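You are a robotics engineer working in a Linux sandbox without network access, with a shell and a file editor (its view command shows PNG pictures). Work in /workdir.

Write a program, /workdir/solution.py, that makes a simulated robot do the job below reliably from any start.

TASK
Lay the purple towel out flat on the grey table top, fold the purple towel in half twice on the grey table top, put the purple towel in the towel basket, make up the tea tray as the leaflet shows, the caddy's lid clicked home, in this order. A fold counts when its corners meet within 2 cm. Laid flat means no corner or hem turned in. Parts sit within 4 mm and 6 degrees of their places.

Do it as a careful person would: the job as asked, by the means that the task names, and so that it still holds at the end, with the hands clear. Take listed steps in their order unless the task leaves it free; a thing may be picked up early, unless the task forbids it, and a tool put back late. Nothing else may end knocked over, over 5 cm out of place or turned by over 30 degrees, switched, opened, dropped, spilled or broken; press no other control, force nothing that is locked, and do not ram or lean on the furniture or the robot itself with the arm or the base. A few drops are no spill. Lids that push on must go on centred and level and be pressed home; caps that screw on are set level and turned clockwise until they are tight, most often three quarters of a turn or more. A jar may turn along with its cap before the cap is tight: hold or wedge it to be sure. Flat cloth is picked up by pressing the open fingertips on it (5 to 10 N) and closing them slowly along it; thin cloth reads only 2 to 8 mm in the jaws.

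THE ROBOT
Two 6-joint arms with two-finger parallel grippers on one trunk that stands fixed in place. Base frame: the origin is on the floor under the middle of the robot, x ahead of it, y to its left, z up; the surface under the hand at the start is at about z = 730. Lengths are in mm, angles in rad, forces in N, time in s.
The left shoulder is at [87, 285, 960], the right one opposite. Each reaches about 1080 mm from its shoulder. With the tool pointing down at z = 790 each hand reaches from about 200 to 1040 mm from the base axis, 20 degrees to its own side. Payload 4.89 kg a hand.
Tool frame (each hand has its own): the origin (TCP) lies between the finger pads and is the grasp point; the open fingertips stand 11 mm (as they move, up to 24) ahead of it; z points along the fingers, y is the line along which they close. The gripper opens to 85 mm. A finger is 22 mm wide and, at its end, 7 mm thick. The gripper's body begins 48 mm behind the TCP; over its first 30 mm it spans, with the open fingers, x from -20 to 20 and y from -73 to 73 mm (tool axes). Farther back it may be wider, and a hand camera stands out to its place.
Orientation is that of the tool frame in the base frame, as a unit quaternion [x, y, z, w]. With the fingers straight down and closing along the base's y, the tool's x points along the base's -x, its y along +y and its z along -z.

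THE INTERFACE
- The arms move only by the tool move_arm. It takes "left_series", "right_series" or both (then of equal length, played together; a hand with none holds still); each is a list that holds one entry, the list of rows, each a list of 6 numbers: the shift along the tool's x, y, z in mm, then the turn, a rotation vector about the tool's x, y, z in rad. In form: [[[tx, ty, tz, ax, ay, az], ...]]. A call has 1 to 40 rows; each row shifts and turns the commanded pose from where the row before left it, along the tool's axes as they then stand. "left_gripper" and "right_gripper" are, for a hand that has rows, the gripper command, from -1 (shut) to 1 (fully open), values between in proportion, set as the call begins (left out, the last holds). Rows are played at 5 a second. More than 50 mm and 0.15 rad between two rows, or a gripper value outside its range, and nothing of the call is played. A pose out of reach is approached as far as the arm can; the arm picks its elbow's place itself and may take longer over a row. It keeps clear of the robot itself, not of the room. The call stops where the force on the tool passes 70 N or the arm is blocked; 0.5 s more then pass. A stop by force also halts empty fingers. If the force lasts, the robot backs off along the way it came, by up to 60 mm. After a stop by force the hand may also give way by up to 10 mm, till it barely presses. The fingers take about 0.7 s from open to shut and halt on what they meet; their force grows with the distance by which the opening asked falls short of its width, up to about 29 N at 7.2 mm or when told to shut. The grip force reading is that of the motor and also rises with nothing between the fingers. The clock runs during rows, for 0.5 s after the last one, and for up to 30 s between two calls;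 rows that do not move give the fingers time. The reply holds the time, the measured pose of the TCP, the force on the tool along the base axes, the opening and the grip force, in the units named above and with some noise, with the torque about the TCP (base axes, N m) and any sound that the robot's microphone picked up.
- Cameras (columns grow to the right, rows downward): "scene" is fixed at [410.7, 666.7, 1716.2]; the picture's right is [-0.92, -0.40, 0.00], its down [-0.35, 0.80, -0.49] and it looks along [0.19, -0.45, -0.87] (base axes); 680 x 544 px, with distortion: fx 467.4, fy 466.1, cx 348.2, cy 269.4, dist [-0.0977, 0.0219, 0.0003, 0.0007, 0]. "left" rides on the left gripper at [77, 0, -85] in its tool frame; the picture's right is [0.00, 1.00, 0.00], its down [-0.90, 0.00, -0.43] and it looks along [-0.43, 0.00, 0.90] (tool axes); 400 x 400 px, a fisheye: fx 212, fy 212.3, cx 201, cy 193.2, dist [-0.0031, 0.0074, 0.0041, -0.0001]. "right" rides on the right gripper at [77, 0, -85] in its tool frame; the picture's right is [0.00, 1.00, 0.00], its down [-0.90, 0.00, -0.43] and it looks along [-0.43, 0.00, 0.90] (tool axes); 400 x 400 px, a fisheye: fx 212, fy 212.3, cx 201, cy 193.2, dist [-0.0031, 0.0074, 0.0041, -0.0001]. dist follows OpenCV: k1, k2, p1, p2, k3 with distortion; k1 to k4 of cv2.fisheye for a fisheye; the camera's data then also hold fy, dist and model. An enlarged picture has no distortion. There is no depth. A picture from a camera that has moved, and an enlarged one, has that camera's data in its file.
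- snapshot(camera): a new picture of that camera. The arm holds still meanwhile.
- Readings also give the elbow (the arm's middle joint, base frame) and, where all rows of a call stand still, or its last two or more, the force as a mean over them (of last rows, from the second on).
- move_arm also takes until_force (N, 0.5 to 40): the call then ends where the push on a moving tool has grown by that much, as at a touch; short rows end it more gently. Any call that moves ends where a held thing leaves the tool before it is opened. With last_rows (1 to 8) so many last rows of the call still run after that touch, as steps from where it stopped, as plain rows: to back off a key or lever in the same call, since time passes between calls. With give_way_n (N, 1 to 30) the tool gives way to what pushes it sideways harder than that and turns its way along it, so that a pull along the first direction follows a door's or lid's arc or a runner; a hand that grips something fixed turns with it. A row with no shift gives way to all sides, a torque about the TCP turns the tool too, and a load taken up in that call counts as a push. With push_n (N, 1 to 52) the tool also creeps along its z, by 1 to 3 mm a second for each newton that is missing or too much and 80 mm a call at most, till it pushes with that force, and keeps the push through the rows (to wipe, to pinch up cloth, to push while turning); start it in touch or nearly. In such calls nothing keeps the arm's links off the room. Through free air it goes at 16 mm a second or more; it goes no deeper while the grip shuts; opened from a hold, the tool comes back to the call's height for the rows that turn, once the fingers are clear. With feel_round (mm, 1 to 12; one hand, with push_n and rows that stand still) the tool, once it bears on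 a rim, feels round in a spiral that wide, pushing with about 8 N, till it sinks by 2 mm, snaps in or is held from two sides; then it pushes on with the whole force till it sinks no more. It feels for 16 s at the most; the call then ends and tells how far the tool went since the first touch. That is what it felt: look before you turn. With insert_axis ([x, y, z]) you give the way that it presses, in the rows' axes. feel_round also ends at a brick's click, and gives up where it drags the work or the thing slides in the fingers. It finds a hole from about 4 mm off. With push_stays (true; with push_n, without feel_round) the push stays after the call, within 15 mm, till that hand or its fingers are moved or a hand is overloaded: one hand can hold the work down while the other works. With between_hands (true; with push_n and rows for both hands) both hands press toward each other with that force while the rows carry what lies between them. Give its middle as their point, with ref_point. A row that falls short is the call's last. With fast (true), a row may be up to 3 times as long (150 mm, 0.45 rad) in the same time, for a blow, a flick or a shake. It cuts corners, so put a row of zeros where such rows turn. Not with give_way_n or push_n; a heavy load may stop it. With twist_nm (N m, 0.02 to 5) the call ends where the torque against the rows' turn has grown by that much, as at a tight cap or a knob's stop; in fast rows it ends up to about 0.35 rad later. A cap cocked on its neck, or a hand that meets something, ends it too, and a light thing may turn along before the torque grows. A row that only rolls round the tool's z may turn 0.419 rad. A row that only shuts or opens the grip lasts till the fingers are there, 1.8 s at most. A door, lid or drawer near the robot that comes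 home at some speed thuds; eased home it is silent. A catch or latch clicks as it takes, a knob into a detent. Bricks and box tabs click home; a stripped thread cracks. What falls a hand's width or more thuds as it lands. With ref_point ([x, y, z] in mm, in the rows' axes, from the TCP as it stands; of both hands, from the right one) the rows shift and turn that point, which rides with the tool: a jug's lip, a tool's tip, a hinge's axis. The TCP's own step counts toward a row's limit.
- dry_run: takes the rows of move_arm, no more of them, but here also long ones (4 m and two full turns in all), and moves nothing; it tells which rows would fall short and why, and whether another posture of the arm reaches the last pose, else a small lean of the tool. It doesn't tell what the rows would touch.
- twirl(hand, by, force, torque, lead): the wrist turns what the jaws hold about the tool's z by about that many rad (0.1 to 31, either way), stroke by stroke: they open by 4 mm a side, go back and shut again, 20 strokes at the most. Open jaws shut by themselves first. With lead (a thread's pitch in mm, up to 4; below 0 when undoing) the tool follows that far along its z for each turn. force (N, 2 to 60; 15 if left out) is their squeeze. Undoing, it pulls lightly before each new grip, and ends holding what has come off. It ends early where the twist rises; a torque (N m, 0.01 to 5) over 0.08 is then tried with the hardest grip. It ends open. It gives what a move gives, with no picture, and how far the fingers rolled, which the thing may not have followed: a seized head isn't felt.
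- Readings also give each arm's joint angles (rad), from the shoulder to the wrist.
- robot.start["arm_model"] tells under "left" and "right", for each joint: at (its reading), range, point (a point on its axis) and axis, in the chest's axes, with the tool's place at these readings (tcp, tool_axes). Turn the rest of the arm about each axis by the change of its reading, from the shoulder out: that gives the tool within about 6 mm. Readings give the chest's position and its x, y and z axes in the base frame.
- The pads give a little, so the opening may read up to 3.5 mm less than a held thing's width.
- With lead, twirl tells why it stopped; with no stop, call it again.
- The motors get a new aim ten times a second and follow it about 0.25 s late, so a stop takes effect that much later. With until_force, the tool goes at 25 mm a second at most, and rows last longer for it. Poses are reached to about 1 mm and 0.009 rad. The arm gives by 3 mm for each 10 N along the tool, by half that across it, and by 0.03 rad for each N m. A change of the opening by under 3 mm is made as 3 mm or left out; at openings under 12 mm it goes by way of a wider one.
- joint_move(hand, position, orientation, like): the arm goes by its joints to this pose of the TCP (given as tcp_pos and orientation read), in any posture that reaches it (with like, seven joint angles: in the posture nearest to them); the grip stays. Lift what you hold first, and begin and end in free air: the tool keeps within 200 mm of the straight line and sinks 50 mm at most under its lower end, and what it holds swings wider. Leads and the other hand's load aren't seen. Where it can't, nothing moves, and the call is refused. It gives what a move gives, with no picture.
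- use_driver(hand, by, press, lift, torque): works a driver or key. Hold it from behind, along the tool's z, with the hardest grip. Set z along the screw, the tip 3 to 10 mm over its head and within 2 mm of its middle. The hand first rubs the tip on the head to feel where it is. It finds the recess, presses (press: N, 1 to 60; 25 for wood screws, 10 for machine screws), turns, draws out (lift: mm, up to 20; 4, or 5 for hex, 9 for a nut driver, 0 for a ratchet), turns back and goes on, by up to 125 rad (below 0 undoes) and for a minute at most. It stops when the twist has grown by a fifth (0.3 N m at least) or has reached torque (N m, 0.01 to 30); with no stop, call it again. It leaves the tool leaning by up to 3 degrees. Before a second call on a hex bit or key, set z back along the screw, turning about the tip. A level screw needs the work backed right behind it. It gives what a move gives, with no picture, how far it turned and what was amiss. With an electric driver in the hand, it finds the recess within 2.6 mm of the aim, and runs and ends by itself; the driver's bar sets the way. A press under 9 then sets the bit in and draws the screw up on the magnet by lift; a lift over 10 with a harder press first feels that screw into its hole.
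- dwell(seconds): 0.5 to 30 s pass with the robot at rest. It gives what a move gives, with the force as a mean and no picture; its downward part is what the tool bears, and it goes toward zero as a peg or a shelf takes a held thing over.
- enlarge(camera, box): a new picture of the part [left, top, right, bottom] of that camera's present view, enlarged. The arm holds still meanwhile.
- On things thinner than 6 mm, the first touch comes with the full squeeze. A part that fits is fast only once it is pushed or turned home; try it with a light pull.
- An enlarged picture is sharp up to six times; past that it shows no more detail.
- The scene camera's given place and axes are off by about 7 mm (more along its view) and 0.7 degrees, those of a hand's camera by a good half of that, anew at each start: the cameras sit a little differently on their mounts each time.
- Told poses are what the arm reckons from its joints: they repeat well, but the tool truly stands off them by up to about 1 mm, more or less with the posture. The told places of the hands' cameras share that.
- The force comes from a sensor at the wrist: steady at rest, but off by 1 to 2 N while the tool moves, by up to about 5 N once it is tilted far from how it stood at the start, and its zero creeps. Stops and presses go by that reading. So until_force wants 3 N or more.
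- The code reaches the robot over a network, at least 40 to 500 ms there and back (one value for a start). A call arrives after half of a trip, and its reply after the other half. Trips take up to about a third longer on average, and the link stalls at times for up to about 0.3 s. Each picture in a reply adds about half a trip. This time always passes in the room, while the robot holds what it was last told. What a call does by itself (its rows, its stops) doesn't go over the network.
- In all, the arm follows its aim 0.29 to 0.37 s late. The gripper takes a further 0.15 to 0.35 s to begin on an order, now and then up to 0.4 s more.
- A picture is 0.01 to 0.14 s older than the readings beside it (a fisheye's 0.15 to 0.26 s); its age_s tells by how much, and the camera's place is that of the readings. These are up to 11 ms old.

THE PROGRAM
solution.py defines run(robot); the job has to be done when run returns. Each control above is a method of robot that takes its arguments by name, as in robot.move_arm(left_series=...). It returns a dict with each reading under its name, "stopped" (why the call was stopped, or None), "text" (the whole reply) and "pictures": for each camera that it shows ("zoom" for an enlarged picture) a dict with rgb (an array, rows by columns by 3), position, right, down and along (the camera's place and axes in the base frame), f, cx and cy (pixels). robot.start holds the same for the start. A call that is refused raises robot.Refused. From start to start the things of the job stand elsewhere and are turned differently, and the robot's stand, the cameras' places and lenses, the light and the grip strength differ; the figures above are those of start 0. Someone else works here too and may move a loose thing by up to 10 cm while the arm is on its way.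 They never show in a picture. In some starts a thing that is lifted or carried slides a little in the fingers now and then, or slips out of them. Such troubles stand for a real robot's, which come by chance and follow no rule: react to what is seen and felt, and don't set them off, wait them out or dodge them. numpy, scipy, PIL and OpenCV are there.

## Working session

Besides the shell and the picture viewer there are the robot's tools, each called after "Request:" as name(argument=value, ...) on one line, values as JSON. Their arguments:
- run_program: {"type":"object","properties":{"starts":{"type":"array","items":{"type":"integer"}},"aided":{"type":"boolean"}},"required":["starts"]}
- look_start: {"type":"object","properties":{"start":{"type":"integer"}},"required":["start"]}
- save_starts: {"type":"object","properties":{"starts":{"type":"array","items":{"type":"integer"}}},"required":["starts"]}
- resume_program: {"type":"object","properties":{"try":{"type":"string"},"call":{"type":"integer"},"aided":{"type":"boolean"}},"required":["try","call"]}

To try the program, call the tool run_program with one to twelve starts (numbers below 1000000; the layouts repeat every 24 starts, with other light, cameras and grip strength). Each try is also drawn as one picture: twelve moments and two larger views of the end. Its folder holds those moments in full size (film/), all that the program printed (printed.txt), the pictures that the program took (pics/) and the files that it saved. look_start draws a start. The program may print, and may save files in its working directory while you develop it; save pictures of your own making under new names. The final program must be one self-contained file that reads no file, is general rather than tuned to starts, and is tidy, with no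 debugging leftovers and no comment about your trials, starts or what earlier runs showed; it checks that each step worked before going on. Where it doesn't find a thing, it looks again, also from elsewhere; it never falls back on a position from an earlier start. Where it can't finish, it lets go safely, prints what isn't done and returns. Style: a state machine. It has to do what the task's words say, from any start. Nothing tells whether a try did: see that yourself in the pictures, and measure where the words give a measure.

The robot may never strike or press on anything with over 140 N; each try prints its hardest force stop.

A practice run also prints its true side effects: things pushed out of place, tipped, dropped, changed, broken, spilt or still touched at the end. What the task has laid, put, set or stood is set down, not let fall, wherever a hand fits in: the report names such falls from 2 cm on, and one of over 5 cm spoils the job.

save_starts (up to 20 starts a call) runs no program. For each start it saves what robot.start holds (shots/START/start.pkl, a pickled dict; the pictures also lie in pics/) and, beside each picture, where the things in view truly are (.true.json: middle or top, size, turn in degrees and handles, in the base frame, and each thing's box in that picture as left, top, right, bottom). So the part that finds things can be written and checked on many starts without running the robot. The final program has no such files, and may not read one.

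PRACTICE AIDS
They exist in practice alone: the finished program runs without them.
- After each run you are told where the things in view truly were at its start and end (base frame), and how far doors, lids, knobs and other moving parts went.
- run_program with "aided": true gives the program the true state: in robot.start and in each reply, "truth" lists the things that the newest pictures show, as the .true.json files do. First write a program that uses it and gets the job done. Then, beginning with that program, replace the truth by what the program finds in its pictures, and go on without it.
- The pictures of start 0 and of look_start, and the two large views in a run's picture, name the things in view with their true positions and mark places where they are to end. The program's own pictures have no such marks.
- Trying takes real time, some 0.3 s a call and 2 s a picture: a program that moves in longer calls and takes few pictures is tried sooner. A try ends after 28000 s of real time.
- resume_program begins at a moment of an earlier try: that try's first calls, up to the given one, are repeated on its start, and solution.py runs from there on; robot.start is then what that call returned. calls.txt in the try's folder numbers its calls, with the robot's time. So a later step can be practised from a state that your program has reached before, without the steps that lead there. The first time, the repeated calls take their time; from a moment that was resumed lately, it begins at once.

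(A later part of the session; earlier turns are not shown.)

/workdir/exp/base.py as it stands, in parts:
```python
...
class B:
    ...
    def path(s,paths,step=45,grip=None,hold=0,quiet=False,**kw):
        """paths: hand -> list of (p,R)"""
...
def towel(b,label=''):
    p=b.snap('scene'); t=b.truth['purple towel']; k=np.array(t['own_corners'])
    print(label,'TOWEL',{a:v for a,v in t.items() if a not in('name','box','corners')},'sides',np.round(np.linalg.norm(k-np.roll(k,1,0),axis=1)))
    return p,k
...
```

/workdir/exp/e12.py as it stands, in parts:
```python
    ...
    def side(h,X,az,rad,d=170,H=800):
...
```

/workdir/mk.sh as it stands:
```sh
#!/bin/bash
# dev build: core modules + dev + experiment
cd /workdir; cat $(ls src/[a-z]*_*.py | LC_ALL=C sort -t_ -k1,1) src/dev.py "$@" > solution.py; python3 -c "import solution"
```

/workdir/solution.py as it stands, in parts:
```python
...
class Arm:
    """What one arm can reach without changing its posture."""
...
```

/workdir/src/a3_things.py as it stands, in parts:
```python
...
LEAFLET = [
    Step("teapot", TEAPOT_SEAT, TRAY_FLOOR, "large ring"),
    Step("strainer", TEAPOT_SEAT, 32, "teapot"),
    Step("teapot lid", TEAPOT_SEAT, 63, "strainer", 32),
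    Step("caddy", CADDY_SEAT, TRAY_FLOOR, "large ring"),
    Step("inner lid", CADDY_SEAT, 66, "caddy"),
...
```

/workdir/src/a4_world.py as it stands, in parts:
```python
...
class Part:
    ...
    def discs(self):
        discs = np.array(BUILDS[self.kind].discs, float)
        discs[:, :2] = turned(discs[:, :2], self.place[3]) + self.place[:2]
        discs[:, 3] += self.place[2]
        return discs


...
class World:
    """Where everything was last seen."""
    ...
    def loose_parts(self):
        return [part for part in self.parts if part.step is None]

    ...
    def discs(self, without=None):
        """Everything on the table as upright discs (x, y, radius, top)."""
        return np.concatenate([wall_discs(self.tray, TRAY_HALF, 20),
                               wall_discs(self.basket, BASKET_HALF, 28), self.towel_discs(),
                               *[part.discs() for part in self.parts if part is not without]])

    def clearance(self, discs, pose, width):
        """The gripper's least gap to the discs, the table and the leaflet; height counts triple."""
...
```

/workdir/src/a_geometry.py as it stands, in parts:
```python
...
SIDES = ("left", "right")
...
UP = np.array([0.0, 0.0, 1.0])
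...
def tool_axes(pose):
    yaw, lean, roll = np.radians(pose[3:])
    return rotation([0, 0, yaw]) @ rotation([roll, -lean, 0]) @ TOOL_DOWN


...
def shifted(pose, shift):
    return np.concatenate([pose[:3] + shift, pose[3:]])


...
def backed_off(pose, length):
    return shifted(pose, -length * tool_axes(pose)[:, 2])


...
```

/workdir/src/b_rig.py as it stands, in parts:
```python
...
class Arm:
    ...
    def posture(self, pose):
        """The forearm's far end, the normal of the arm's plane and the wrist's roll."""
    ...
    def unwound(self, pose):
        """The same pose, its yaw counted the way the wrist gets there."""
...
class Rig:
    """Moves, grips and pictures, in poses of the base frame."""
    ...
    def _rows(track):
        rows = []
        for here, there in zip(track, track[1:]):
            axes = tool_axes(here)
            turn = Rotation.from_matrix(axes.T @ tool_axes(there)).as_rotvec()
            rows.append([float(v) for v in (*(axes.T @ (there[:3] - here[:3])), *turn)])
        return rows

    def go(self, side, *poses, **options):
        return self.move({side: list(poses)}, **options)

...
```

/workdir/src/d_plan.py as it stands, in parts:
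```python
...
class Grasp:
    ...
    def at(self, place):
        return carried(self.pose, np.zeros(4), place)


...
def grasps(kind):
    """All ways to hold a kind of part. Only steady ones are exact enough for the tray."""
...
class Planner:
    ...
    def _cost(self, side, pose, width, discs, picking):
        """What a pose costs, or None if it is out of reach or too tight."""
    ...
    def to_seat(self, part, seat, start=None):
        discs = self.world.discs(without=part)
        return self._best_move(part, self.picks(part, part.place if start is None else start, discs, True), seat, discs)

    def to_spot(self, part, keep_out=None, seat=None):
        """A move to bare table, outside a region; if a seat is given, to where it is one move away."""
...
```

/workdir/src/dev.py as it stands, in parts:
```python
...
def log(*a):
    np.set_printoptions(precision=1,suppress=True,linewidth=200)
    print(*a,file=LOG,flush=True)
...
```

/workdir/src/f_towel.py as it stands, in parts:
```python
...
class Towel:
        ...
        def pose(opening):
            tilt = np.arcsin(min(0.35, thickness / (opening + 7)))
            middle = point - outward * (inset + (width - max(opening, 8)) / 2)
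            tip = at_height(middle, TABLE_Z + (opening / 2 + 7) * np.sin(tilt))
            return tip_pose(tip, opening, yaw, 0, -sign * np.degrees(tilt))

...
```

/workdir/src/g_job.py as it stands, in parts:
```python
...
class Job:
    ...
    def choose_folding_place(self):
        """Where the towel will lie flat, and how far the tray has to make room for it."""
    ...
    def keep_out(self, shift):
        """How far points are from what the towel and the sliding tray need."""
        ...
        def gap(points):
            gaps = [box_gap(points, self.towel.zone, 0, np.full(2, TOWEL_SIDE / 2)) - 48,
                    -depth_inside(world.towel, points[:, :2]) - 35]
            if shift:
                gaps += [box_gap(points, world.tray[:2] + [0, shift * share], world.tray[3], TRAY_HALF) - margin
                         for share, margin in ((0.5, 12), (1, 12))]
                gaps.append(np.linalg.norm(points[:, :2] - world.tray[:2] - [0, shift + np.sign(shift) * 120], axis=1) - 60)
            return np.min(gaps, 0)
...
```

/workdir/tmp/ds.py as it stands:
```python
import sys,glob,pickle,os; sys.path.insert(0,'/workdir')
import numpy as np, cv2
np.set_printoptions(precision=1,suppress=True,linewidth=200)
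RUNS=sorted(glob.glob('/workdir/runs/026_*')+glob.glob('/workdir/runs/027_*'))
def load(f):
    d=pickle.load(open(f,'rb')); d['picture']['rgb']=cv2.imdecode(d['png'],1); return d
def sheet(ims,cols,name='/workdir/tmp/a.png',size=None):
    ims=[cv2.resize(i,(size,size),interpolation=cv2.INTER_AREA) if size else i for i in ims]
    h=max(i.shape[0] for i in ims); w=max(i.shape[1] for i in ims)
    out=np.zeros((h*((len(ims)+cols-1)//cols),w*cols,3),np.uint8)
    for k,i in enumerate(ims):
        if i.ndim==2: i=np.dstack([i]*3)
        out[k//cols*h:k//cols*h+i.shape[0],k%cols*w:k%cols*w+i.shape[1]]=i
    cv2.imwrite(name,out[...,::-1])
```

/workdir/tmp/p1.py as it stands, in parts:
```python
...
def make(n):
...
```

```bash
cd /workdir; cat src/g_job.py src/dev.py exp/t1.py tmp/p1.py; cat src/a2_view.py
```

```text
# ----------------------------------------------------------------------- job

class Job:
    """The state machine: each state does one step, checks it and names the next state."""

    def __init__(self, robot):
        self.rig, self.world = Rig(robot), World()
        self.surveyor = Surveyor(self.rig, self.world)
        self.planner = Planner(self.rig, self.world)
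        self.mover = Mover(self.rig, self.world)
        self.towel = Towel(self.rig, self.world)
        self.tray_shift = 0.0

    def choose_folding_place(self):
        """Where the towel will lie flat, and how far the tray has to make room for it."""
        world, half = self.world, np.full(2, TOWEL_SIDE / 2)
        x = world.front + Towel.NEAR_HEM + half[0]
        tray, basket = wall_discs(world.tray, TRAY_HALF, 20), wall_discs(world.basket, BASKET_HALF, 28)
        away = np.sign(world.tray[1] - world.basket[1])
        choices = []
        for shift, y in product(away * np.arange(0, 200, 10), np.arange(world.right + 200, world.left - 200, 5)):
            zone = np.array([x, y])
            spare = min(box_gap(tray[:, :2] + [0, shift], zone, 0, half).min() - 22,
                        box_gap(basket, zone, 0, half).min() - 42)
            if spare >= 0 and all(self.rig.arms[side].reaches(np.array([x + half[0], y + sign * half[1], 760, 0, 0, 0]))
                                  for side, sign in zip(SIDES, (1, -1))):
                crowd = sum(box_gap(part.place, zone, 0, half) < 78 for part in world.loose_parts())
                choices.append((100 * (shift != 0) + abs(shift) + 12 * crowd - 3 * min(spare, 12), y, shift))
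        if not choices:
            raise Trouble("there is no room to spread the towel")
        _, y, shift = min(choices)
        return np.array([x, y]), shift

    def keep_out(self, shift):
        """How far points are from what the towel and the sliding tray need."""
        world = self.world

        def gap(points):
            gaps = [box_gap(points, self.towel.zone, 0, np.full(2, TOWEL_SIDE / 2)) - 48,
                    -depth_inside(world.towel, points[:, :2]) - 35]
            if shift:
                gaps += [box_gap(points, world.tray[:2] + [0, shift * share], world.tray[3], TRAY_HALF) - margin
                         for share, margin in ((0.5, 12), (1, 12))]
                gaps.append(np.linalg.norm(points[:, :2] - world.tray[:2] - [0, shift + np.sign(shift) * 120], axis=1) - 60)
            return np.min(gaps, 0)
        return gap

    def make_room(self):
        self.towel.look(self.towel.middle(), 8)
        self.towel.zone, shift = self.choose_folding_place()
        NOTE("zone", self.towel.zone, shift)
        gap = self.keep_out(shift)
        while True:
            in_the_way = [part for part in self.world.loose_parts() if (gap(part.discs()) < part.discs()[:, 2]).any()]
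            if not in_the_way:
                break
            moves = (self.planner.to_spot(part, lambda points: gap(points) - 8)
                     for part in sorted(in_the_way, key=lambda part: -part.place[1]))
            move = next(filter(None, moves), None)
            if move is None:
                raise Trouble(f"the {in_the_way[0].kind} cannot be moved out of the towel's way")
            NOTE("park", move.part.kind, move.part.place, move.side, move.grasp.at(move.part.place), move.target)
            self.mover.park(move)
        if shift:
            self.surveyor.measure("tray")
            self.mover.slide_tray(shift)
            self.tray_shift += shift
            self.surveyor.measure("tray")


# ======================= DEV ONLY =======================
import json, os, pickle, time, sys
def start_no():
    try: return int(os.getcwd().split('start')[-1])
    except Exception: return 0
LOG=open('log.txt','a') if 'runs' in os.getcwd() else sys.stdout
def log(*a):
    np.set_printoptions(precision=1,suppress=True,linewidth=200)
    print(*a,file=LOG,flush=True)
class Spy:
    """wraps robot: logs calls, keeps truth"""
    def __init__(s,robot):
        s.robot=robot; s.start=robot.start; s.Refused=robot.Refused; s.truth={}; s.n=0; s.note(robot.start); s.t0=time.time()
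    def note(s,r):
        L=r.get('truth') or []
        for n in {t['name'] for t in L}:
            new=[t for t in L if t['name']==n]
            if n=='celadon cup' and len(new)==1 and n in s.truth:
                old=sorted(s.truth[n],key=lambda t:distance(t['centre'],new[0]['centre']))
                if len(old)==2: new=new+old[1:]
                elif distance(old[0]['centre'],new[0]['centre'])>50: new=new+old
            s.truth[n]=new
    def __getattr__(s,name):
        f=getattr(s.robot,name)
        def g(**k):
            r=f(**k); s.n+=1; s.note(r); s.last=r
            if name=='move_arm':
                for h in SIDES:
                    if h+'_series' in k:
                        p=pose_from(r[h+'_tcp_pos'],Rotation.from_quat(r[h+'_orientation']).as_matrix())
                        log(f"   #{s.n} {r['clock']} {h[0]} {np.round(p,1).tolist()} F{r[h+'_contact_force']} w{r[h+'_grip_width']} g{r[h+'_grip_force']} j{r[h+'_joint angles'][6]*57.3:.0f}",{a:b for a,b in k.items() if not a.endswith(('series','gripper'))} or '',(r['stopped'] or '')[:90],[l[:200] for l in r['text'].split('\n') if not l.startswith(('left','right','chest','clock','stopped'))] or '')
            else: log(f'   #{s.n} {name} {k}')
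            return r
        return g
def keep(name,view,**extra):
    with open(name+'.pkl','wb') as f: pickle.dump(dict(picture={k:v for k,v in view.picture.items() if k!='rgb'},png=cv2.imencode('.png',view.rgb)[1],**extra),f)
def NOTE(*a): log('  *',*[round(float(x),2) if isinstance(x,(float,np.floating)) else x for x in a])
NAMES={'teapot':'clay teapot','strainer':'tea strainer','teapot lid':'clay teapot lid','caddy':'copper caddy','inner lid':'inner caddy lid','outer lid':'outer caddy lid','cup':'celadon cup','sweet':'wrapped sweet','tray':'lacquer tea tray','basket':'towel basket'}
def true_place(spy,kind,near):
    L=spy.truth.get(NAMES[kind])
    if not L: return None
    t=min(L,key=lambda t:distance(t['centre'],near)); c=np.array(t['centre'][:2],float)
    if kind=='teapot': c-=turned([-10,-21.5],t['yaw'])
    return np.array([*c,t['foot_top_z'][0],t['yaw'],t['tilt']])
KN=[0]
def KEEP(view,outline): KN[0]+=1; keep(f'towel{KN[0]}',view,outline=outline,grey=view.grey,position=view.position,axes=view.axes)
TUNES={}
def TUNE(k,v): return TUNES.get(k,v)
def towel_truth(spy,label):
    t=spy.truth['purple towel'][0]; k=np.array(t['own_corners']); log('TOWEL',label,k.astype(int).tolist(),t['lies_open'],t['top_z']); return k
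def world_errors(spy,world):
    for kind,p in [('tray',world.tray),('basket',world.basket)]+[(q.kind,q.place) for q in world.parts]:
        t=true_place(spy,kind,p)
        if t is not None: log('  err',kind,p,t[:2]-p[:2],round(wrap(t[3]-p[3],90 if kind=='basket' else 360),1) if kind in('tray','basket','teapot','sweet') else '')
import traceback
def run(robot):
    spy=Spy(robot); job=Job(spy); w=job.world; T=job.towel
    try:
        log('missing',job.surveyor.survey(),w.front,w.left,job.rig.mounts); world_errors(spy,w)
        job.make_room(); world_errors(spy,w)
        o=T.look(T.middle(),8); towel_truth(spy,'heap'); log(heap_tips(o))
        T.spread(o); o=T.look(T.zone,5); towel_truth(spy,'flat'); k=T.flat_corners(o); log('corners',k)
        T.fold_first(k); o=T.look(T.zone-[70,0],10); towel_truth(spy,'fold1'); k=rectangle_corners(o); log('corners',k,side_lengths(k))
        T.fold_second(k); o=T.look(T.zone+[-70,70],14); towel_truth(spy,'fold2'); k=rectangle_corners(o); log('corners',k,side_lengths(k))
    except Exception as e: log(traceback.format_exc())
    pickle.dump((w,job.rig.mounts,job.rig.greys,T.zone,job.tray_shift),open('state.pkl','wb'))
    log('real',time.time()-spy.t0)
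from ds import *
from solution import *
from plan24 import things
import time
K={v:k for k,v in NAMES.items()}
class FakeRobot:
    def __init__(s,n): s.start=pickle.load(open(f'/workdir/shots/{n}/start.pkl','rb'))
def make(n):
    os.chdir('/workdir'); T=things(n); job=Job(FakeRobot(n)); w=job.world
    tab=[t for t in T if 'table' in t['name']]
    tab=tab[0]['top'] if tab else {9:[858,120,730]}.get(n)
    if tab is None: return None
    w.front=tab[0]-370; w.left=tab[1]+670; w.right=tab[1]-670; job.rig.arms['right'].right_limit=w.right+30
    heap=np.array([[115,110],[110,50],[70,-40],[-20,-122],[-30,-70],[-70,-85],[-95,-30],[-95,60],[-50,90],[0,70]])
    for t in T:
        if t['name']=='purple towel': w.towel=heap+np.array(t['centre'][:2])
        k=K.get(t['name'])
        if not k: continue
        c=np.array(t['centre'][:2],float)
        if k=='teapot': c-=turned([-10,-21.5],t['yaw'])
        p=np.array([*c,730,t['yaw']])
        if k in('tray','basket'): setattr(w,k,p)
        else: w.parts.append(Part(k,p))
    return job
if __name__=='__main__':
  for n in range(28):
    j=make(n); print(n,None if j is None else (len(j.world.parts),j.world.tray is not None,j.world.basket is not None),end='; ')
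# ------------------------------------------------------------------ pictures

# Colours as a range of hue and a least saturation, both taken against the table's grey.
COLOURS = {"purple": (-100, -35, 0.15), "red": (-30, 15, 0.14), "clay": (5, 32, 0.18),
           "copper": (32, 60, 0.22), "warm": (10, 110, 0.16), "yellow": (55, 110, 0.16),
           "green": (120, 205, 0.11)}


class View:
    """A picture with its camera, corrected for how the camera sits on its mount."""

    def __init__(self, picture, mount=np.zeros(6), grey=None):
        self.picture = picture
        self.rgb = np.asarray(picture["rgb"])
        axes = np.array([picture["right"], picture["down"], picture["along"]], float).T
        self.position = picture["position"] + axes @ mount[:3]
        self.axes = axes @ rotation(np.radians(mount[3:]))
        self.focal = np.array([picture["f"], picture.get("fy", picture["f"])], float)
        self.middle = np.array([picture["cx"], picture["cy"]], float)
        self.fisheye = picture["dist"] if picture.get("model") == "fisheye" else None
        self.tones = np.log(cv2.GaussianBlur(self.rgb.astype(np.float32), (0, 0), 0.8) + 12)
        self.grey = self._commonest_grey() if grey is None else grey
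        self.masks = {}

    def _commonest_grey(self):
        tones = self.tones.reshape(-1, 3)
        tones = tones[tones[:, 1] > np.median(tones[:, 1]) - 0.3]
        tints = -np.diff(tones, axis=1)
        tint = np.array([0.05, 0.09])
        for window in (0.22, 0.12, 0.06, 0.04):
            apart = np.linalg.norm(tints - tint, axis=1)
            near = apart <= max(window, apart.min())
            tint = np.median(tints[near], 0)
        return np.median(tones[near, 1]) + np.array([tint[0], 0, -tint[1]])

    def mask(self, colour):
        """Where the picture has one of COLOURS, is "plain" or "dark", or has "no ..." of these."""
        if colour not in self.masks:
            red, green, blue = np.moveaxis(self.tones - self.grey, -1, 0)
            saturation = np.hypot(red - green, green - blue)
            if colour.startswith("no "):
                found = self.mask(colour[3:]) == 0
            elif colour == "dark":
                found = green < -0.55
            elif colour == "plain":
                found = saturation < 0.17
            else:
                first, last, least = COLOURS[colour]
                hue = np.degrees(np.arctan2(green - blue, red - green))
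                found = ((hue - first) % 360 < last - first) & (saturation > least)
            self.masks[colour] = found.astype(np.float32)
        return self.masks[colour]

    def project(self, points):
        local = (np.asarray(points, float) - self.position) @ self.axes
        if self.fisheye is None:
            return local[..., :2] / np.maximum(local[..., 2:], 1e-3) * self.focal + self.middle
        off_axis = np.linalg.norm(local[..., :2], axis=-1, keepdims=True) + 1e-9
        angle = np.arctan2(off_axis, local[..., 2:])
        bent = angle * np.polyval([*self.fisheye[::-1], 1], angle ** 2)
        return local[..., :2] / off_axis * bent * self.focal + self.middle

    def sample(self, image, points):
        """An image's values where points appear in it; zero outside of it."""
        pixels = self.project(points).astype(np.float32).reshape(-1, points.shape[-2], 2)
        image = np.asarray(image, np.float32)
        values = [cv2.remap(image, pixels[first:first + 30000], None, cv2.INTER_LINEAR)
                  for first in range(0, len(pixels), 30000)]
        return np.concatenate(values).reshape(points.shape[:-1] + image.shape[2:])

    def shows(self, points, margin=2):
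        pixels = self.project(points)
        return np.all((pixels > margin) & (pixels < self.rgb.shape[0] - 1 - margin), -1)

    def share(self, colour, points):
        """The share of points that have a colour; zero unless half of them are in view."""
        seen = self.shows(points).sum(-1)
        having = self.sample(self.mask(colour), points).sum(-1)
        return np.where(2 * seen >= points.shape[-2], having / np.maximum(seen, 1), 0)

    def edge_strength(self, points, normals, blur, signed=False):
        """How clearly the picture changes (if signed: brightens) along the normals, up to 1."""
        ahead, behind = points + normals * blur, points - normals * blur
        step = self.sample(self.tones, ahead) - self.sample(self.tones, behind)
        step = step.mean(-1) if signed else np.linalg.norm(step, axis=-1)
        return step / (np.abs(step) + 0.2) * self.shows(ahead) * self.shows(behind)

    def fit(self, shape, place, span, turn_span=0.0, depth_span=4.0):
        """Move a shape's outline onto the picture's edges, coarse to fine. A place is (x, y, z, yaw).

        Gives the place at its first height, how clear the edges are, and how much
        farther along the line of sight the outline's size says that it is.
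        """
        outline = shape.outline
        lift = UP * outline[0, :, 2].mean()
        middle, yaw, depth = place[:3] + lift, place[3], 0.0
        sight = np.linalg.norm(middle - self.position)
        pixel = sight / self.focal[0]
        size = np.linalg.norm(outline[0, :, :2], axis=-1).max()
        step = min(span / 4, 1.2 + size / 100)
        while True:
            turn_step, depth_step = np.degrees(step / size), step * sight / size / 2
            grid = np.meshgrid(ticks(span, step), ticks(span, step))
            middles = middle + at_height(np.stack(grid, -1).reshape(-1, 2), 0.0)
            trials = []
            for turn, deeper in product(yaw + ticks(turn_span, turn_step),
                                        depth + ticks(depth_span, depth_step)):
                points, normals = turned(outline, turn)
                origins = middles + (middles - self.position) * deeper / sight - lift
                scores = self.edge_strength(points + origins[:, None], normals,
                                            max(step * 0.7, pixel), shape.signed).mean(-1)
                trials.append((scores.max(), tuple(middles[scores.argmax()]), turn, deeper))
            score, middle, yaw, depth = max(trials)
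            if step < 0.2:
                break
            span, turn_span, depth_span = step, min(turn_step, turn_span), min(depth_step, depth_span)
            step /= 2.5
        points, normals = turned(outline, yaw)
        points = points + middle + (middle - self.position) * depth / sight - lift
        clutter = self.edge_strength(points, turned(normals, 90), pixel, shape.signed).mean()
        return np.array([*(middle - lift), yaw]), score - clutter, depth

    def find(self, shape, centre, radius, count=1):
        """The best places of a shape round a point (x, y, z of its foot), with their scores."""
        grid = np.meshgrid(*[ticks(radius, shape.spacing)] * 2)
        spots = centre[:3] + at_height(np.stack(grid, -1).reshape(-1, 2), 0.0)
        spots = spots[self.shows(spots + UP * shape.outline[0, :, 2].mean())]
        found = []
        for yaw in np.arange(0, shape.period or 1, shape.turn_step or 1):
            left, merit = spots, np.ones(len(spots))
            for colour, points, least in shape.patches:
                if len(left):
                    share = self.share(colour, turned(points, yaw) + left[:, None])
                    left, merit = left[share >= least], (merit * np.minimum(share / least, 1.25))[share >= least]
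            if len(left):
                points, normals = turned(shape.outline, yaw)
                merit *= self.edge_strength(points + left[:, None], normals,
                                            shape.spacing * 0.6, shape.signed).mean(-1)
                found += [(value, *spot, yaw) for value, spot in zip(merit, left)]
        found = np.array(sorted(found, reverse=True)).reshape(-1, 5)[:, 1:]
        results = []
        while len(found) and len(results) < count + 2:
            place, score, _ = self.fit(shape, found[0], shape.spacing * 1.2, shape.turn_step)
            results.append((place, score))
            found = found[(np.linalg.norm(found[:, :2] - found[0, :2], axis=1) > shape.spacing * 2.5)
                          | (np.abs(wrap(found[:, 3] - found[0, 3])) > 45)]
        best = []
        for place, score in sorted(results, key=lambda result: -result[1]):
            if score > shape.least_score and all(distance(place, other) > 40 for other, _ in best):
                best.append((place, score))
        return best[:count]


def ticks(span, step):
    count = np.ceil(span / step - 1e-6)
    return np.linspace(-span, span, int(2 * count + 1))


def circle(radius, z, centre=(0, 0), count=48):
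    """An outline: points and the normals at them."""
    normals = at_height(heading(np.arange(count) * 360 / count), 0.0)
    return np.array([normals * radius + [*centre, z], normals])


def rectangle(half, z, centre=(0, 0), spacing=8.0, corner=3.0):
    sides = []
    for quarter in range(4):
        depth, length = half[quarter % 2], half[1 - quarter % 2] - corner
        along = np.linspace(-length, length, int(2 * length / spacing) + 2)
        sides.append(turned([[(depth, y, z) for y in along], [(1, 0, 0)] * len(along)], 90 * quarter))
    outline = joined(*sides)
    outline[0, :, :2] += centre
    return outline


def dark_ring(inner, outer, z, centre):
    inside = circle(inner, z, centre, 24)
    return joined(np.array([inside[0], -inside[1]]), circle(outer, z, centre, 24))


def joined(*outlines):
    return np.concatenate(outlines, 1)


def ring(inner, outer, z, count=24):
    """Points spread evenly over a level ring or disc."""
    order = np.arange(count)
    radii = np.sqrt(inner ** 2 + (outer ** 2 - inner ** 2) * (order + 0.5) / count)
    return at_height(heading(order * 137.5) * radii[:, None], z)


def line(start, end, count=8):
    return np.linspace(start, end, count, dtype=float)


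@dataclass
class Shape:
    """How a thing looks from above: its edges, and patches of (colour, points, least share)."""

    outline: np.ndarray
    patches: list
    signed: bool = False
    least_score: float = 0.25
    spacing: float = 4.0
    period: float = 0.0
    turn_step: float = 0.0
```

```bash
cd /workdir; cat > tmp/p2.py <<'EOF'
import sys; sys.path.insert(0,'/workdir')
from p1 import *
def sim(n,verbose=False):
    j=make(n); w=j.world
    if w.basket is None: w.basket=np.array([882,-326,730,-91.]) if n==4 else None
    if w.basket is None: print(n,'no basket'); return
    t0=time.time(); out=[]
    j.towel.zone,shift=j.choose_folding_place(); gap=j.keep_out(shift)
    out.append(f'zone{j.towel.zone[1]:.0f} sh{shift}')
    def do(m,tag):
        out.append(f"{tag}:{m.part.kind[:7]}/{m.side[0]}"+(f"l{m.grasp.pose[4]:.0f}" if m.grasp.pose[4] else '')+(f"r{m.grasp.pose[5]:.0f}" if m.grasp.pose[5] else ''))
        m.part.place=m.target.copy()
    for it in range(12):
        way=[p for p in w.loose_parts() if (gap(p.discs())<p.discs()[:,2]).any()]
        if not way: break
        m=next(filter(None,(j.planner.to_spot(p,lambda q:gap(q)-8) for p in sorted(way,key=lambda p:-p.place[1]))),None)
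        if m is None: out.append('STUCK '+str([(p.kind,p.place[:2].round()) for p in way])); break
        do(m,'P')
    w.towel=None; t1=time.time()
    for st in LEAFLET:
        c=[p for p in w.loose_parts() if p.kind==st.kind]
        if not c: out.append('missing '+st.kind); continue
        seat=w.seat(st)
        m=next(filter(None,(j.planner.to_seat(p,seat) for p in c)),None)
        if m is None:
            m=next(filter(None,(j.planner.to_spot(p,seat=seat) for p in c)),None)
            if m is None: out.append('FAIL '+st.kind+str(c[0].place.round())); c[0].place=seat; c[0].step=st; continue
            do(m,'R'); m=j.planner.to_seat(m.part,seat)
        m.part.place=m.target.copy(); m.part.step=st
        if m.side!='left': out.append('S:'+st.kind+'/r')
    print(n,' '.join(out),f'cpu {t1-t0:.1f} {time.time()-t1:.1f}',flush=True)
    return j
if __name__=='__main__':
    for n in map(int,sys.argv[1:]): sim(n)
EOF
cd tmp; (timeout 550 python3 p2.py $(seq 0 11) > o1.txt 2>&1 &  timeout 550 python3 p2.py $(seq 12 23) > o2.txt 2>&1; wait); cat o1.txt o2.txt
```

```text
0 zone185 sh40.0 P:straine/l P:teapot /l P:cup/l P:sweet/l FAIL teapot[ 833.  525.  730. -153.] R:outer l/r FAIL sweet[ 498. -310.  730.  -25.] cpu 1.7 20.6
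1 zone25 sh0.0 P:cup/l P:straine/l P:teapot /ll15 P:cup/r P:sweet/ll15 P:caddy/l R:teapot/l R:inner l/r R:outer l/r FAIL sweet[548. 510. 730. -12.] cpu 3.1 14.8
2 zone-110 sh0.0 P:cup/l P:cup/l P:caddy/l R:teapot/l S:teapot/r S:inner lid/r S:outer lid/r FAIL sweet[ 886. -197.  730.  127.] cpu 1.6 16.8
3 zone60 sh20.0 P:straine/l P:cup/l P:cup/ll15 P:caddy/l P:sweet/ll45 R:teapot/l S:teapot/r R:inner l/rl15 FAIL sweet[ 778.  680.  730. -151.] cpu 1.9 15.3
4 zone-10 sh0.0 P:cup/l P:cup/ll15 P:sweet/ll45 P:caddy/l P:inner l/l R:teapot/ll25 R:teapot /ll15 R:outer l/r FAIL sweet[ 658.  590.  730. -109.] cpu 2.2 15.6
5 zone175 sh110.0 P:straine/l P:cup/l P:caddy/l P:cup/r FAIL teapot[844. 656. 730.  64.] R:teapot /ll25 R:inner l/rl15 R:outer l/r S:cup/r FAIL sweet[ 934.  -19.  730. -120.] cpu 1.9 19.6
6 zone5 sh0.0 P:teapot /l P:straine/l P:cup/ll15 P:inner l/r P:sweet/ll15 R:teapot/ll42r-20 S:teapot/r R:outer l/r FAIL sweet[738. 540. 730. -26.] cpu 2.7 15.4
7 zone-35 sh0.0 P:cup/ll-15 P:teapot /ll15 P:cup/ll45 P:sweet/ll35 R:caddy/r R:inner l/r R:outer l/r FAIL sweet[618. 510. 730.   0.] cpu 1.4 15.6
8 zone-45 sh0.0 P:cup/r P:caddy/l P:inner l/l R:teapot/l R:teapot /ll15 R:outer l/r R:cup/r FAIL sweet[ 973. -100.  730.  -76.] cpu 2.0 14.7
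9 zone80 sh0.0 P:straine/l P:cup/l P:cup/ll15 P:caddy/l FAIL teapot[993. 491. 730. -78.] FAIL sweet[912. -47. 730. -76.] cpu 2.0 19.1
10 zone30 sh0.0 P:cup/l P:teapot /ll15 P:caddy/l P:cup/ll25 R:outer l/r FAIL sweet[990. -39. 730.  91.] cpu 1.5 12.3
11 zone60 sh0.0 P:straine/l P:cup/l P:inner l/r P:sweet/l R:teapot/ll42 S:teapot/r FAIL teapot lid[1007.  343.  730. -160.] R:outer l/r R:cup/rl25 S:cup/r FAIL sweet[748. 560. 730. 135.] cpu 1.8 15.9
12 zone-65 sh0.0 P:straine/l P:cup/l P:cup/r P:sweet/ll15 P:caddy/l R:teapot/ll42 S:teapot/r S:inner lid/r S:outer lid/r S:cup/r FAIL sweet[768. 440. 730.  -4.] cpu 2.5 14.2
13 zone45 sh70.0 P:straine/l P:cup/l P:cup/ll15 P:sweet/ll15 R:teapot/ll42 S:teapot/r S:inner lid/r S:outer lid/r FAIL sweet[708. 540. 730. 122.] cpu 1.4 14.3
14 zone40 sh60.0 P:cup/l P:straine/l P:sweet/ll15 P:cup/ll15 P:caddy/r R:outer l/r FAIL sweet[728. 590. 730. -79.] cpu 2.0 15.1
15 zone-45 sh0.0 P:cup/r P:straine/l P:caddy/r P:sweet/l P:inner l/l R:teapot/ll42 S:teapot/r FAIL teapot lid[963. 244. 730.  16.] S:outer lid/r S:cup/r FAIL sweet[658. 520. 730. -19.] cpu 2.6 15.3
16 zone55 sh0.0 P:straine/l P:cup/l P:cup/ll15 P:inner l/r P:sweet/ll25 R:teapot/ll-25r-20 FAIL teapot lid[1065.  277.  730.  -20.] R:caddy/r R:outer l/r FAIL sweet[698. 680. 730. -71.] cpu 1.7 15.7
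17 zone125 sh0.0 P:teapot /l P:cup/l P:sweet/l P:inner l/l R:straine/rl15 FAIL sweet[568. 660. 730.  -9.] cpu 1.7 14.8
18 zone-5 sh0.0 P:straine/l P:cup/l P:sweet/l P:outer l/l R:teapot/ll42 S:teapot/r FAIL teapot lid[ 932.  240.  730. -100.] S:caddy/r S:inner lid/r S:cup/r FAIL sweet[738. 360. 730. 174.] cpu 1.8 16.0
19 zone50 sh0.0 P:cup/l P:cup/rl15 P:sweet/l P:inner l/r P:caddy/l R:teapot /ll15 R:outer l/r FAIL sweet[858. 420. 730.  38.] cpu 2.0 15.2
20 zone25 sh0.0 P:sweet/l P:caddy/r P:cup/ll15 FAIL teapot[853. 558. 730.  54.] R:teapot /ll15 R:outer l/r FAIL cup[996. 338. 730. 179.] FAIL sweet[788. 340. 730. -73.] cpu 1.3 20.9
21 zone70 sh0.0 P:teapot /l P:cup/l P:caddy/l P:sweet/l R:teapot/ll-25 R:straine/ll15 R:outer l/r R:cup/rl15 FAIL sweet[ 688. -190.  730.  -95.] cpu 2.1 15.1
22 no basket
23 zone125 sh0.0 P:straine/l P:sweet/l P:cup/ll15 P:inner l/l R:teapot/ll-25r20 R:cup/ll25 FAIL sweet[798. 650. 730.  95.] cpu 1.7 14.0
```

```bash
cd /workdir/tmp; cat > p3.py <<'EOF'
import sys; sys.path.insert(0,'/workdir')
from p1 import *
np.set_printoptions(precision=0,suppress=True)
for n in range(24):
    j=make(n); w=j.world
    if w.basket is None: w.basket=np.array([882,-326,730,-91.])
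    w.towel=None; w.parts=[]
    seat=w.seat(LEAFLET[0]); o=[]
    for side in SIDES:
        for g in grasps('teapot'):
            if g.steady:
                p=g.at(seat); a=j.rig.arms[side]; f,ac,roll=a.posture(p)
                o.append(f"{side[0]} d{np.linalg.norm(f)-a.span:.0f} r{roll:.0f} x{tool_axes(p)[:,2]@ac:.2f} c{w.clearance(w.discs(),p,33):.0f} {'OK' if j.planner._cost(side,p,33,w.discs(),False) is not None else '--'}")
    print(n,w.front,w.tray,' | '.join(o))
EOF
python3 p3.py
```

```text
0 438.0 [549. 460. 730. -88.] l d-632 r-32 x-0.44 c44 -- | l d-632 r148 x-0.44 c44 -- | r d42 r-55 x-0.60 c44 -- | r d42 r125 x-0.60 c44 --
1 488.0 [ 635.  355.  730. -172.] l d-319 r-114 x-0.63 c44 OK | l d-319 r66 x-0.63 c44 OK | r d240 r-143 x-0.48 c44 -- | r d240 r37 x-0.48 c44 --
2 438.0 [568. 216. 730. -77.] l d-552 r20 x0.29 c44 -- | l d-552 r-160 x0.29 c44 -- | r d-210 r-33 x-0.44 c44 OK | r d-210 r147 x-0.44 c44 OK
3 538.0 [662. 348. 730. -86.] l d-513 r-7 x-0.11 c44 OK | l d-513 r173 x-0.11 c44 -- | r d-22 r-43 x-0.52 c44 OK | r d-22 r137 x-0.52 c44 OK
4 538.0 [665. 364. 730. -99.] l d-504 r-24 x-0.34 c44 OK | l d-504 r156 x-0.34 c44 OK | r d33 r-58 x-0.61 c44 -- | r d33 r122 x-0.61 c44 --
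5 488.0 [612. 374. 730. -92.] l d-566 r-20 x-0.29 c44 -- | l d-566 r160 x-0.29 c44 -- | r d-3 r-53 x-0.59 c44 -- | r d-3 r127 x-0.59 c44 --
6 438.0 [594. 337. 730. -87.] l d-582 r-9 x-0.14 c44 -- | l d-582 r171 x-0.14 c44 -- | r d-60 r-47 x-0.55 c44 OK | r d-60 r133 x-0.55 c44 OK
7 538.0 [657. 296. 730. -93.] l d-509 r-10 x-0.15 c44 OK | l d-509 r170 x-0.15 c44 -- | r d-49 r-49 x-0.56 c44 OK | r d-49 r131 x-0.56 c44 OK
8 538.0 [712. 387. 730. -96.] l d-457 r-21 x-0.31 c44 OK | l d-457 r159 x-0.31 c44 OK | r d67 r-53 x-0.58 c44 -- | r d67 r127 x-0.58 c44 --
9 488 [625. 459. 730. -83.] l d-553 r-18 x-0.27 c44 -- | l d-553 r162 x-0.27 c44 -- | r d53 r-45 x-0.54 c44 -- | r d53 r135 x-0.54 c44 --
10 538.0 [652. 333. 730. -91.] l d-521 r-12 x-0.18 c44 OK | l d-521 r168 x-0.18 c44 -- | r d-25 r-48 x-0.56 c44 OK | r d-25 r132 x-0.56 c44 OK
11 488.0 [592. 385. 730. -86.] l d-590 r-15 x-0.22 c44 -- | l d-590 r165 x-0.22 c44 -- | r d-19 r-48 x-0.56 c44 OK | r d-19 r132 x-0.56 c44 OK
12 488.0 [600. 270. 730. -94.] l d-561 r-9 x-0.13 c44 -- | l d-561 r171 x-0.13 c44 -- | r d-96 r-52 x-0.58 c44 OK | r d-96 r128 x-0.58 c44 OK
13 488.0 [ 610.  300.  730. -100.] l d-556 r-20 x-0.29 c44 -- | l d-556 r160 x-0.29 c44 -- | r d-46 r-61 x-0.62 c44 OK | r d-46 r119 x-0.62 c44 OK
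14 488.0 [647. 299. 730. -86.] l d-519 r-2 x-0.03 c44 OK | l d-519 r178 x-0.03 c44 -- | r d-73 r-42 x-0.51 c44 OK | r d-73 r138 x-0.51 c44 OK
15 438.0 [559. 310. 730. -99.] l d-613 r-22 x-0.32 c44 -- | l d-613 r158 x-0.32 c44 -- | r d-61 r-63 x-0.63 c44 OK | r d-61 r117 x-0.63 c44 OK
16 538.0 [ 694.  457.  730. -103.] l d-456 r-37 x-0.48 c44 OK | l d-456 r143 x-0.48 c44 OK | r d143 r-65 x-0.63 c44 -- | r d143 r115 x-0.63 c44 --
17 488.0 [611. 453. 730. 100.] l d-138 r179 x0.02 c44 -- | l d-138 r-1 x0.02 c44 OK | r d249 r155 x0.35 c44 -- | r d249 r-25 x0.35 c44 --
18 438.0 [561. 337. 730. -92.] l d-618 r-17 x-0.26 c44 -- | l d-618 r163 x-0.26 c44 -- | r d-57 r-55 x-0.60 c44 OK | r d-57 r125 x-0.60 c44 OK
19 538.0 [684. 488. 730.  86.] l d-75 r170 x0.16 c44 -- | l d-75 r-10 x0.16 c44 OK | r d277 r145 x0.46 c44 -- | r d277 r-35 x0.46 c44 --
20 488.0 [599. 419. 730. -97.] l d-574 r-33 x-0.44 c44 -- | l d-574 r147 x-0.44 c44 -- | r d50 r-62 x-0.62 c44 -- | r d50 r118 x-0.62 c44 --
21 488.0 [683. 387. 730.  84.] l d-71 r174 x0.10 c44 -- | l d-71 r-6 x0.10 c44 OK | r d201 r147 x0.44 c44 -- | r d201 r-33 x0.44 c44 --
22 538.0 [645. 475. 730. 104.] l d-102 r180 x0.00 c44 -- | l d-102 r-0 x0.00 c44 OK | r d301 r158 x0.32 c44 -- | r d301 r-22 x0.32 c44 --
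23 538.0 [663. 445. 730. -90.] l d-509 r-23 x-0.33 c44 OK | l d-509 r157 x-0.33 c44 OK | r d77 r-51 x-0.57 c44 -- | r d77 r129 x-0.57 c44 --
```

```bash
cd /workdir; python3 - <<'EOF'
import pickle,numpy as np
np.set_printoptions(precision=2,suppress=True,linewidth=160)
s=pickle.load(open('shots/0/start.pkl','rb'))
for k,v in s['arm_model']['left'].items(): print(k,np.array(v))
from solution import *
a=Arm('left',s); print(vars(a))
EOF
grep -n "teapot" exp/asm.py | head -20; grep -n -i "teapot\|pot" runs/023_start12/log.txt | head
```

```text
at [-0.2  -0.09  0.    2.07  1.98  1.57 -0.2 ]
range [[-2.97  2.97]
 [-1.66  1.95]
 [ 0.    0.  ]
 [ 0.03  2.86]
 [-1.15  4.76]
 [-2.97  2.97]
 [-3.05  3.05]]
point [[ 60.  420.    0. ]
 [ 87.2 284.7   0. ]
 [ 87.2 284.7   0. ]
 [ 25.6 406.  423.4]
 [377.7 476.7 266.3]
 [402.8 352.2 266.3]
 [500.7 371.9 166.2]]
axis [[ 0.    0.   -1.  ]
 [-0.2   0.98  0.  ]
 [ 0.    0.    0.  ]
 [-0.2   0.98  0.  ]
 [ 0.2  -0.98  0.  ]
 [ 0.98  0.2  -0.  ]
 [ 0.    0.    1.  ]]
slides [False False False False False False False]
tcp [500.4 371.9  24.1]
tool_axes [[-1.  0.  0.]
 [ 0.  1. -0.]
 [-0. -0. -1.]]
{'base': array([ 60. , 420.2, 960.1]), 'offset': np.float64(-134.03700000000003), 'span': np.float64(816.9553293947056), 'wrist_link': np.float64(100.02418999999999), 'hand_length': np.float64(242.03990000000002), 'right_limit': -520.0}grep: runs/023_start12/log.txt: No such file or directory
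```

```bash
cd /workdir; cat > exp/r1.py <<'EOF'
def run(robot):
    rig=Rig(robot); w=World(); a=rig.arms['left']
    trays=[(549,460,-88),(568,216,-77),(612,374,-92),(594,337,-87),(625,459,-83),(592,385,-86),(559,310,-99),(561,337,-92),(599,419,-97),(530,420,-90),(540,330,-100)]
    rig.go('left',np.array([500,400,1000,0,0,0.]))
    for t in trays:
        w.tray=np.array([t[0],t[1],730,t[2]],float); seat=w.seat(LEAFLET[0])
        for g in grasps('teapot'):
            if not g.steady: continue
            p=a.unwound(g.at(seat)); here=rig.pose('left')
            up=shifted(p,UP*115); track=[here+(up-here)*s for s in np.linspace(0,1,12)]+[p,backed_off(p,115)]
            r=robot.dry_run(left_series=[rig._rows(track)])
            log(t,p,[round(np.linalg.norm(a.posture(q)[0])) for q in (up,p,backed_off(p,115))],r['text'][:400].replace('\n',' '))
EOF
./mk.sh exp/r1.py
```

```text
(no output)
```

Request:
run_program(starts=[0])

```text
start 0: the program ran to its end; ended at 5 s after 23 calls; force stops 0; side effects: none; picture: runs/028_start0/film.png
truly, at the start (base frame, mm): purple towel middle [640.0, 118.0, 750.0], its own corners [[547.0, 155.0, 733.0], [594.0, 54.0, 733.0], [617.0, -7.0, 737.0], [751.0, 234.0, 737.0]], 33% lying open; grey table top top [808.0, 120.0, 730.0], turned -90.0 degrees; chaki basket top [744.0, -138.0, 734.0], turned -80.0 degrees; lacquer tea tray middle [549.0, 460.0, 740.0], turned -88.0 degrees; clay teapot middle [832.0, 549.0, 762.0], turned -153.0 degrees; tea strainer middle [750.0, 355.0, 749.0], turned 81.0 degrees; clay teapot lid middle [857.0, 325.0, 744.0], turned 142.0 degrees; copper caddy middle [562.0, -104.0, 762.0], turned 134.0 degrees; inner caddy lid middle [529.0, -214.0, 739.0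], turned -130.0 degrees; celadon cup middle [875.0, 202.0, 758.0], turned 117.0 degrees; celadon cup middle [608.0, 270.0, 758.0], turned -65.0 degrees; wrapped sweet middle [497.0, 12.0, 738.0], turned -25.0 degrees; outer caddy lid middle [499.0, -420.0, 745.0], turned -76.0 degrees; towel basket middle [744.0, -138.0, 744.0], turned -80.0 degrees
truly, at the end (base frame, mm): purple towel middle [640.0, 118.0, 750.0], its own corners [[547.0, 155.0, 733.0], [594.0, 54.0, 733.0], [617.0, -7.0, 737.0], [751.0, 234.0, 737.0]], 33% lying open; grey table top top [808.0, 120.0, 730.0], turned -90.0 degrees; chaki basket top [744.0, -138.0, 734.0], turned -80.0 degrees; lacquer tea tray middle [549.0, 460.0, 740.0], turned -88.0 degrees; clay teapot middle [832.0, 549.0, 762.0], turned -153.0 degrees; tea strainer middle [750.0, 355.0, 749.0], turned 81.0 degrees; clay teapot lid middle [857.0, 325.0, 744.0], turned 142.0 degrees; copper caddy middle [562.0, -104.0, 762.0], turned 134.0 degrees; inner caddy lid middle [529.0, -214.0, 739.0], turned -130.0 degrees; celadon cup middle [875.0, 202.0, 758.0], turned 117.0 degrees; celadon cup middle [608.0, 270.0, 758.0], turned -65.0 degrees; wrapped sweet middle [497.0, 12.0, 738.0], turned -25.0 degrees; outer caddy lid middle [499.0, -420.0, 745.0], turned -76.0 degrees; towel basket middle [744.0, -138.0, 744.0], turned -80.0 degrees
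```

```bash
cd /workdir; cat runs/028_start0/log.txt | cut -c1-330
```

```text
(549, 460, -88) [504.6 503.5 787.2   2.   42.    0. ] [190, 185, 96] left hand would fall short: row 13 (row 13: the arm would meet the robot's body; short by 73.0 mm and 0.0 rad; another posture of the arm reaches the last pose)
(549, 460, -88) [504.6 503.5 787.2 182.  -42.    0. ] [190, 185, 96] left hand would fall short: row 13 (row 13: the arm would meet the robot's body; short by 73.0 mm and 0.0 rad; another posture of the arm reaches the last pose)
(568, 216, -77) [516.1 250.2 787.2  13.   42.    0. ] [266, 265, 209] every row is in reach
(568, 216, -77) [ 516.1  250.2  787.2 -167.   -42.     0. ] [266, 265, 209] every row is in reach
(612, 374, -92) [570.7 420.5 787.2  -2.   42.    0. ] [251, 251, 160] every row is in reach
(612, 374, -92) [570.7 420.5 787.2 178.  -42.    0. ] [251, 251, 160] every row is in reach
(594, 337, -87) [548.8 379.7 787.2   3.   42.    0. ] [234, 235, 145] left hand would fall short: row 13 (row 13: the arm would meet the robot's body; short by 6.0 mm and 0.0 rad; no clear posture reaches the last pose from here; it does with the tool turned by [-0.14, 0.175, -0.122] rad about the base axes)
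(594, 337, -87) [548.8 379.7 787.2 183.  -42.    0. ] [234, 235, 145] left hand would fall short: row 13 (row 13: the arm would meet the robot's body; short by 6.0 mm and 0.0 rad; no clear posture reaches the last pose from here; it does with the tool turned by [0.192, 0.017, 0.175] rad about the base axes)
(625, 459, -83) [577.  498.4 787.2   7.   42.    0. ] [264, 264, 174] every row is in reach
(625, 459, -83) [577.  498.4 787.2 187.  -42.    0. ] [264, 264, 174] every row is in reach
(592, 385, -86) [546.1 426.9 787.2   4.   42.    0. ] [227, 227, 134] left hand would fall short: row 13 (row 13: the arm would meet the robot's body; short by 20.0 mm and 0.0 rad; no clear posture reaches the last pose from here; it does with the tool turned by [-0.157, 0.175, -0.122] rad about the base axes)
(592, 385, -86) [546.1 426.9 787.2 184.  -42.    0. ] [227, 227, 134] left hand would fall short: row 13 (row 13: the arm would meet the robot's body; short by 20.0 mm and 0.0 rad; no clear posture reaches the last pose from here; it does with the tool turned by [0.192, 0.017, 0.175] rad about the base axes)
(559, 310, -99) [523.7 361.2 787.2  -9.   42.    0. ] [205, 204, 109] left hand would fall short: row 13 (row 13: the arm would meet the robot's body; short by 50.0 mm and 0.0 rad; another posture of the arm reaches the last pose)
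(559, 310, -99) [523.7 361.2 787.2 171.  -42.    0. ] [205, 204, 109] left hand would fall short: row 13 (row 13: the arm would meet the robot's body; short by 50.0 mm and 0.0 rad; another posture of the arm reaches the last pose)
(561, 337, -92) [519.7 383.5 787.2  -2.   42.    0. ] [200, 199, 103] left hand would fall short: row 13 (row 13: the arm would meet the robot's body; short by 55.0 mm and 0.0 rad; another posture of the arm reaches the last pose)
(561, 337, -92) [519.7 383.5 787.2 178.  -42.    0. ] [200, 199, 103] left hand would fall short: row 13 (row 13: the arm would meet the robot's body; short by 55.0 mm and 0.0 rad; another posture of the arm reaches the last pose)
(599, 419, -97) [561.9 468.9 787.2  -7.   42.    0. ] [247, 243, 160] every row is in reach
(599, 419, -97) [561.9 468.9 787.2 173.  -42.    0. ] [247, 243, 160] every row is in reach
(530, 420, -90) [487.1 465.  787.2  -0.   42.    0. ] [164, 159, 69] left hand would fall short: row 13 (row 13: the arm would meet the robot's body; short by 103.0 mm and 0.0 rad; another posture of the arm reaches the last pose)
(530, 420, -90) [487.1 465.  787.2 180.  -42.    0. ] [164, 159, 69] left hand would fall short: row 13 (row 13: the arm would meet the robot's body; short by 103.0 mm and 0.0 rad; another posture of the arm reaches the last pose)
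(540, 330, -100) [505.6 381.8 787.2 -10.   42.    0. ] [183, 180, 87] left hand would fall short: row 13 (row 13: the arm would meet the robot's body; short by 79.0 mm and 0.0 rad; another posture of the arm reaches the last pose)
(540, 330, -100) [505.6 381.8 787.2 170.  -42.    0. ] [183, 180, 87] left hand would fall short: row 13 (row 13: the arm would meet the robot's body; short by 79.0 mm and 0.0 rad; another posture of the arm reaches the last pose)
```

```bash
cd /workdir; cat tmp/leaf.py | head -50; python3 - <<'EOF'
import json,glob
for n in (11,15,16,18,20):
    f=glob.glob(f'shots/{n}/pics/*scene*.true.json') or glob.glob(f'shots/{n}/*.true.json')
    T=json.load(open(f[0]))
    T=T if isinstance(T,list) else T.get('things',T)
    print(n,[ (t['name'],t.get('centre') or t.get('top')) for t in T if 'leaf' in t['name'] or 'table' in t['name'] or 'teapot lid' in t['name']])
EOF
ls shots/11 shots/11/pics
```

```text
import cv2,numpy as np
im=cv2.imread('tmp/b.png')
src=np.float32([[68,582],[430,58],[748,423],[410,940]])
dst=np.float32([[0,0],[240,0],[240,180],[0,180]])*4+40
H=cv2.getPerspectiveTransform(src,dst)
o=cv2.warpPerspective(im,H,(1040,800),flags=cv2.INTER_CUBIC)
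o=np.clip(o.astype(float)*1.5,0,255).astype(np.uint8)
for x in range(-120,121,20): cv2.line(o,(40+4*(x+120),0),(40+4*(x+120),800),(0,120,120) if x else (0,255,255),1)
for y in range(-80,81,20): cv2.line(o,(0,40+4*(90-y)),(1040,40+4*(90-y)),(0,120,120) if y else (0,255,255),1)
cv2.imwrite('tmp/c.png',o)
11 [('grey table top', [858.0, 70.0, 730.0]), ('clay teapot lid', [1007.0, 343.0, 744.0])]
15 [('grey table top', [808.0, -30.0, 730.0]), ('clay teapot lid', [963.0, 244.0, 744.0])]
16 [('grey table top', [908.0, 70.0, 730.0]), ('clay teapot lid', [1065.0, 277.0, 744.0])]
18 [('grey table top', [808.0, -30.0, 730.0]), ('clay teapot lid', [932.0, 240.0, 744.0]), ('leaflet', [1054.0, -63.0, 863.0])]
20 [('grey table top', [858.0, 70.0, 730.0]), ('clay teapot lid', [946.0, 204.0, 744.0])]
shots/11:
pics
start.pkl

shots/11/pics:
000_left.json
000_left.png
000_left.true.json
000_right.json
000_right.png
000_right.true.json
000_scene.json
000_scene.png
000_scene.true.json
```

```bash
cd /workdir; python3 - <<'EOF'
import json,glob,cv2,numpy as np
ims=[cv2.imread(f'shots/{n}/pics/000_scene.png')[0:330,100:620] for n in (11,15,16,18)]
cv2.imwrite('tmp/a.png',np.vstack([np.hstack(ims[:2]),np.hstack(ims[2:])]))
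for n in range(24):
  for f in glob.glob(f'shots/{n}/pics/*.true.json'):
    T=json.load(open(f)); T=T if isinstance(T,list) else T.get('things',T)
    L=[t for t in T if 'leaf' in t['name']]; tb=[t['top'] for t in T if 'table' in t['name']]
    if L: print(n,tb,{k:v for k,v in L[0].items() if k not in('name','box')}); break
EOF
```

```text
18 [[808.0, -30.0, 730.0]] {'centre': [1054.0, -63.0, 863.0], 'size': [420.0, 193.0, 265.0], 'yaw': -90.0, 'tilt': 0, 'foot_top_z': [730.0, 995.0]}
```

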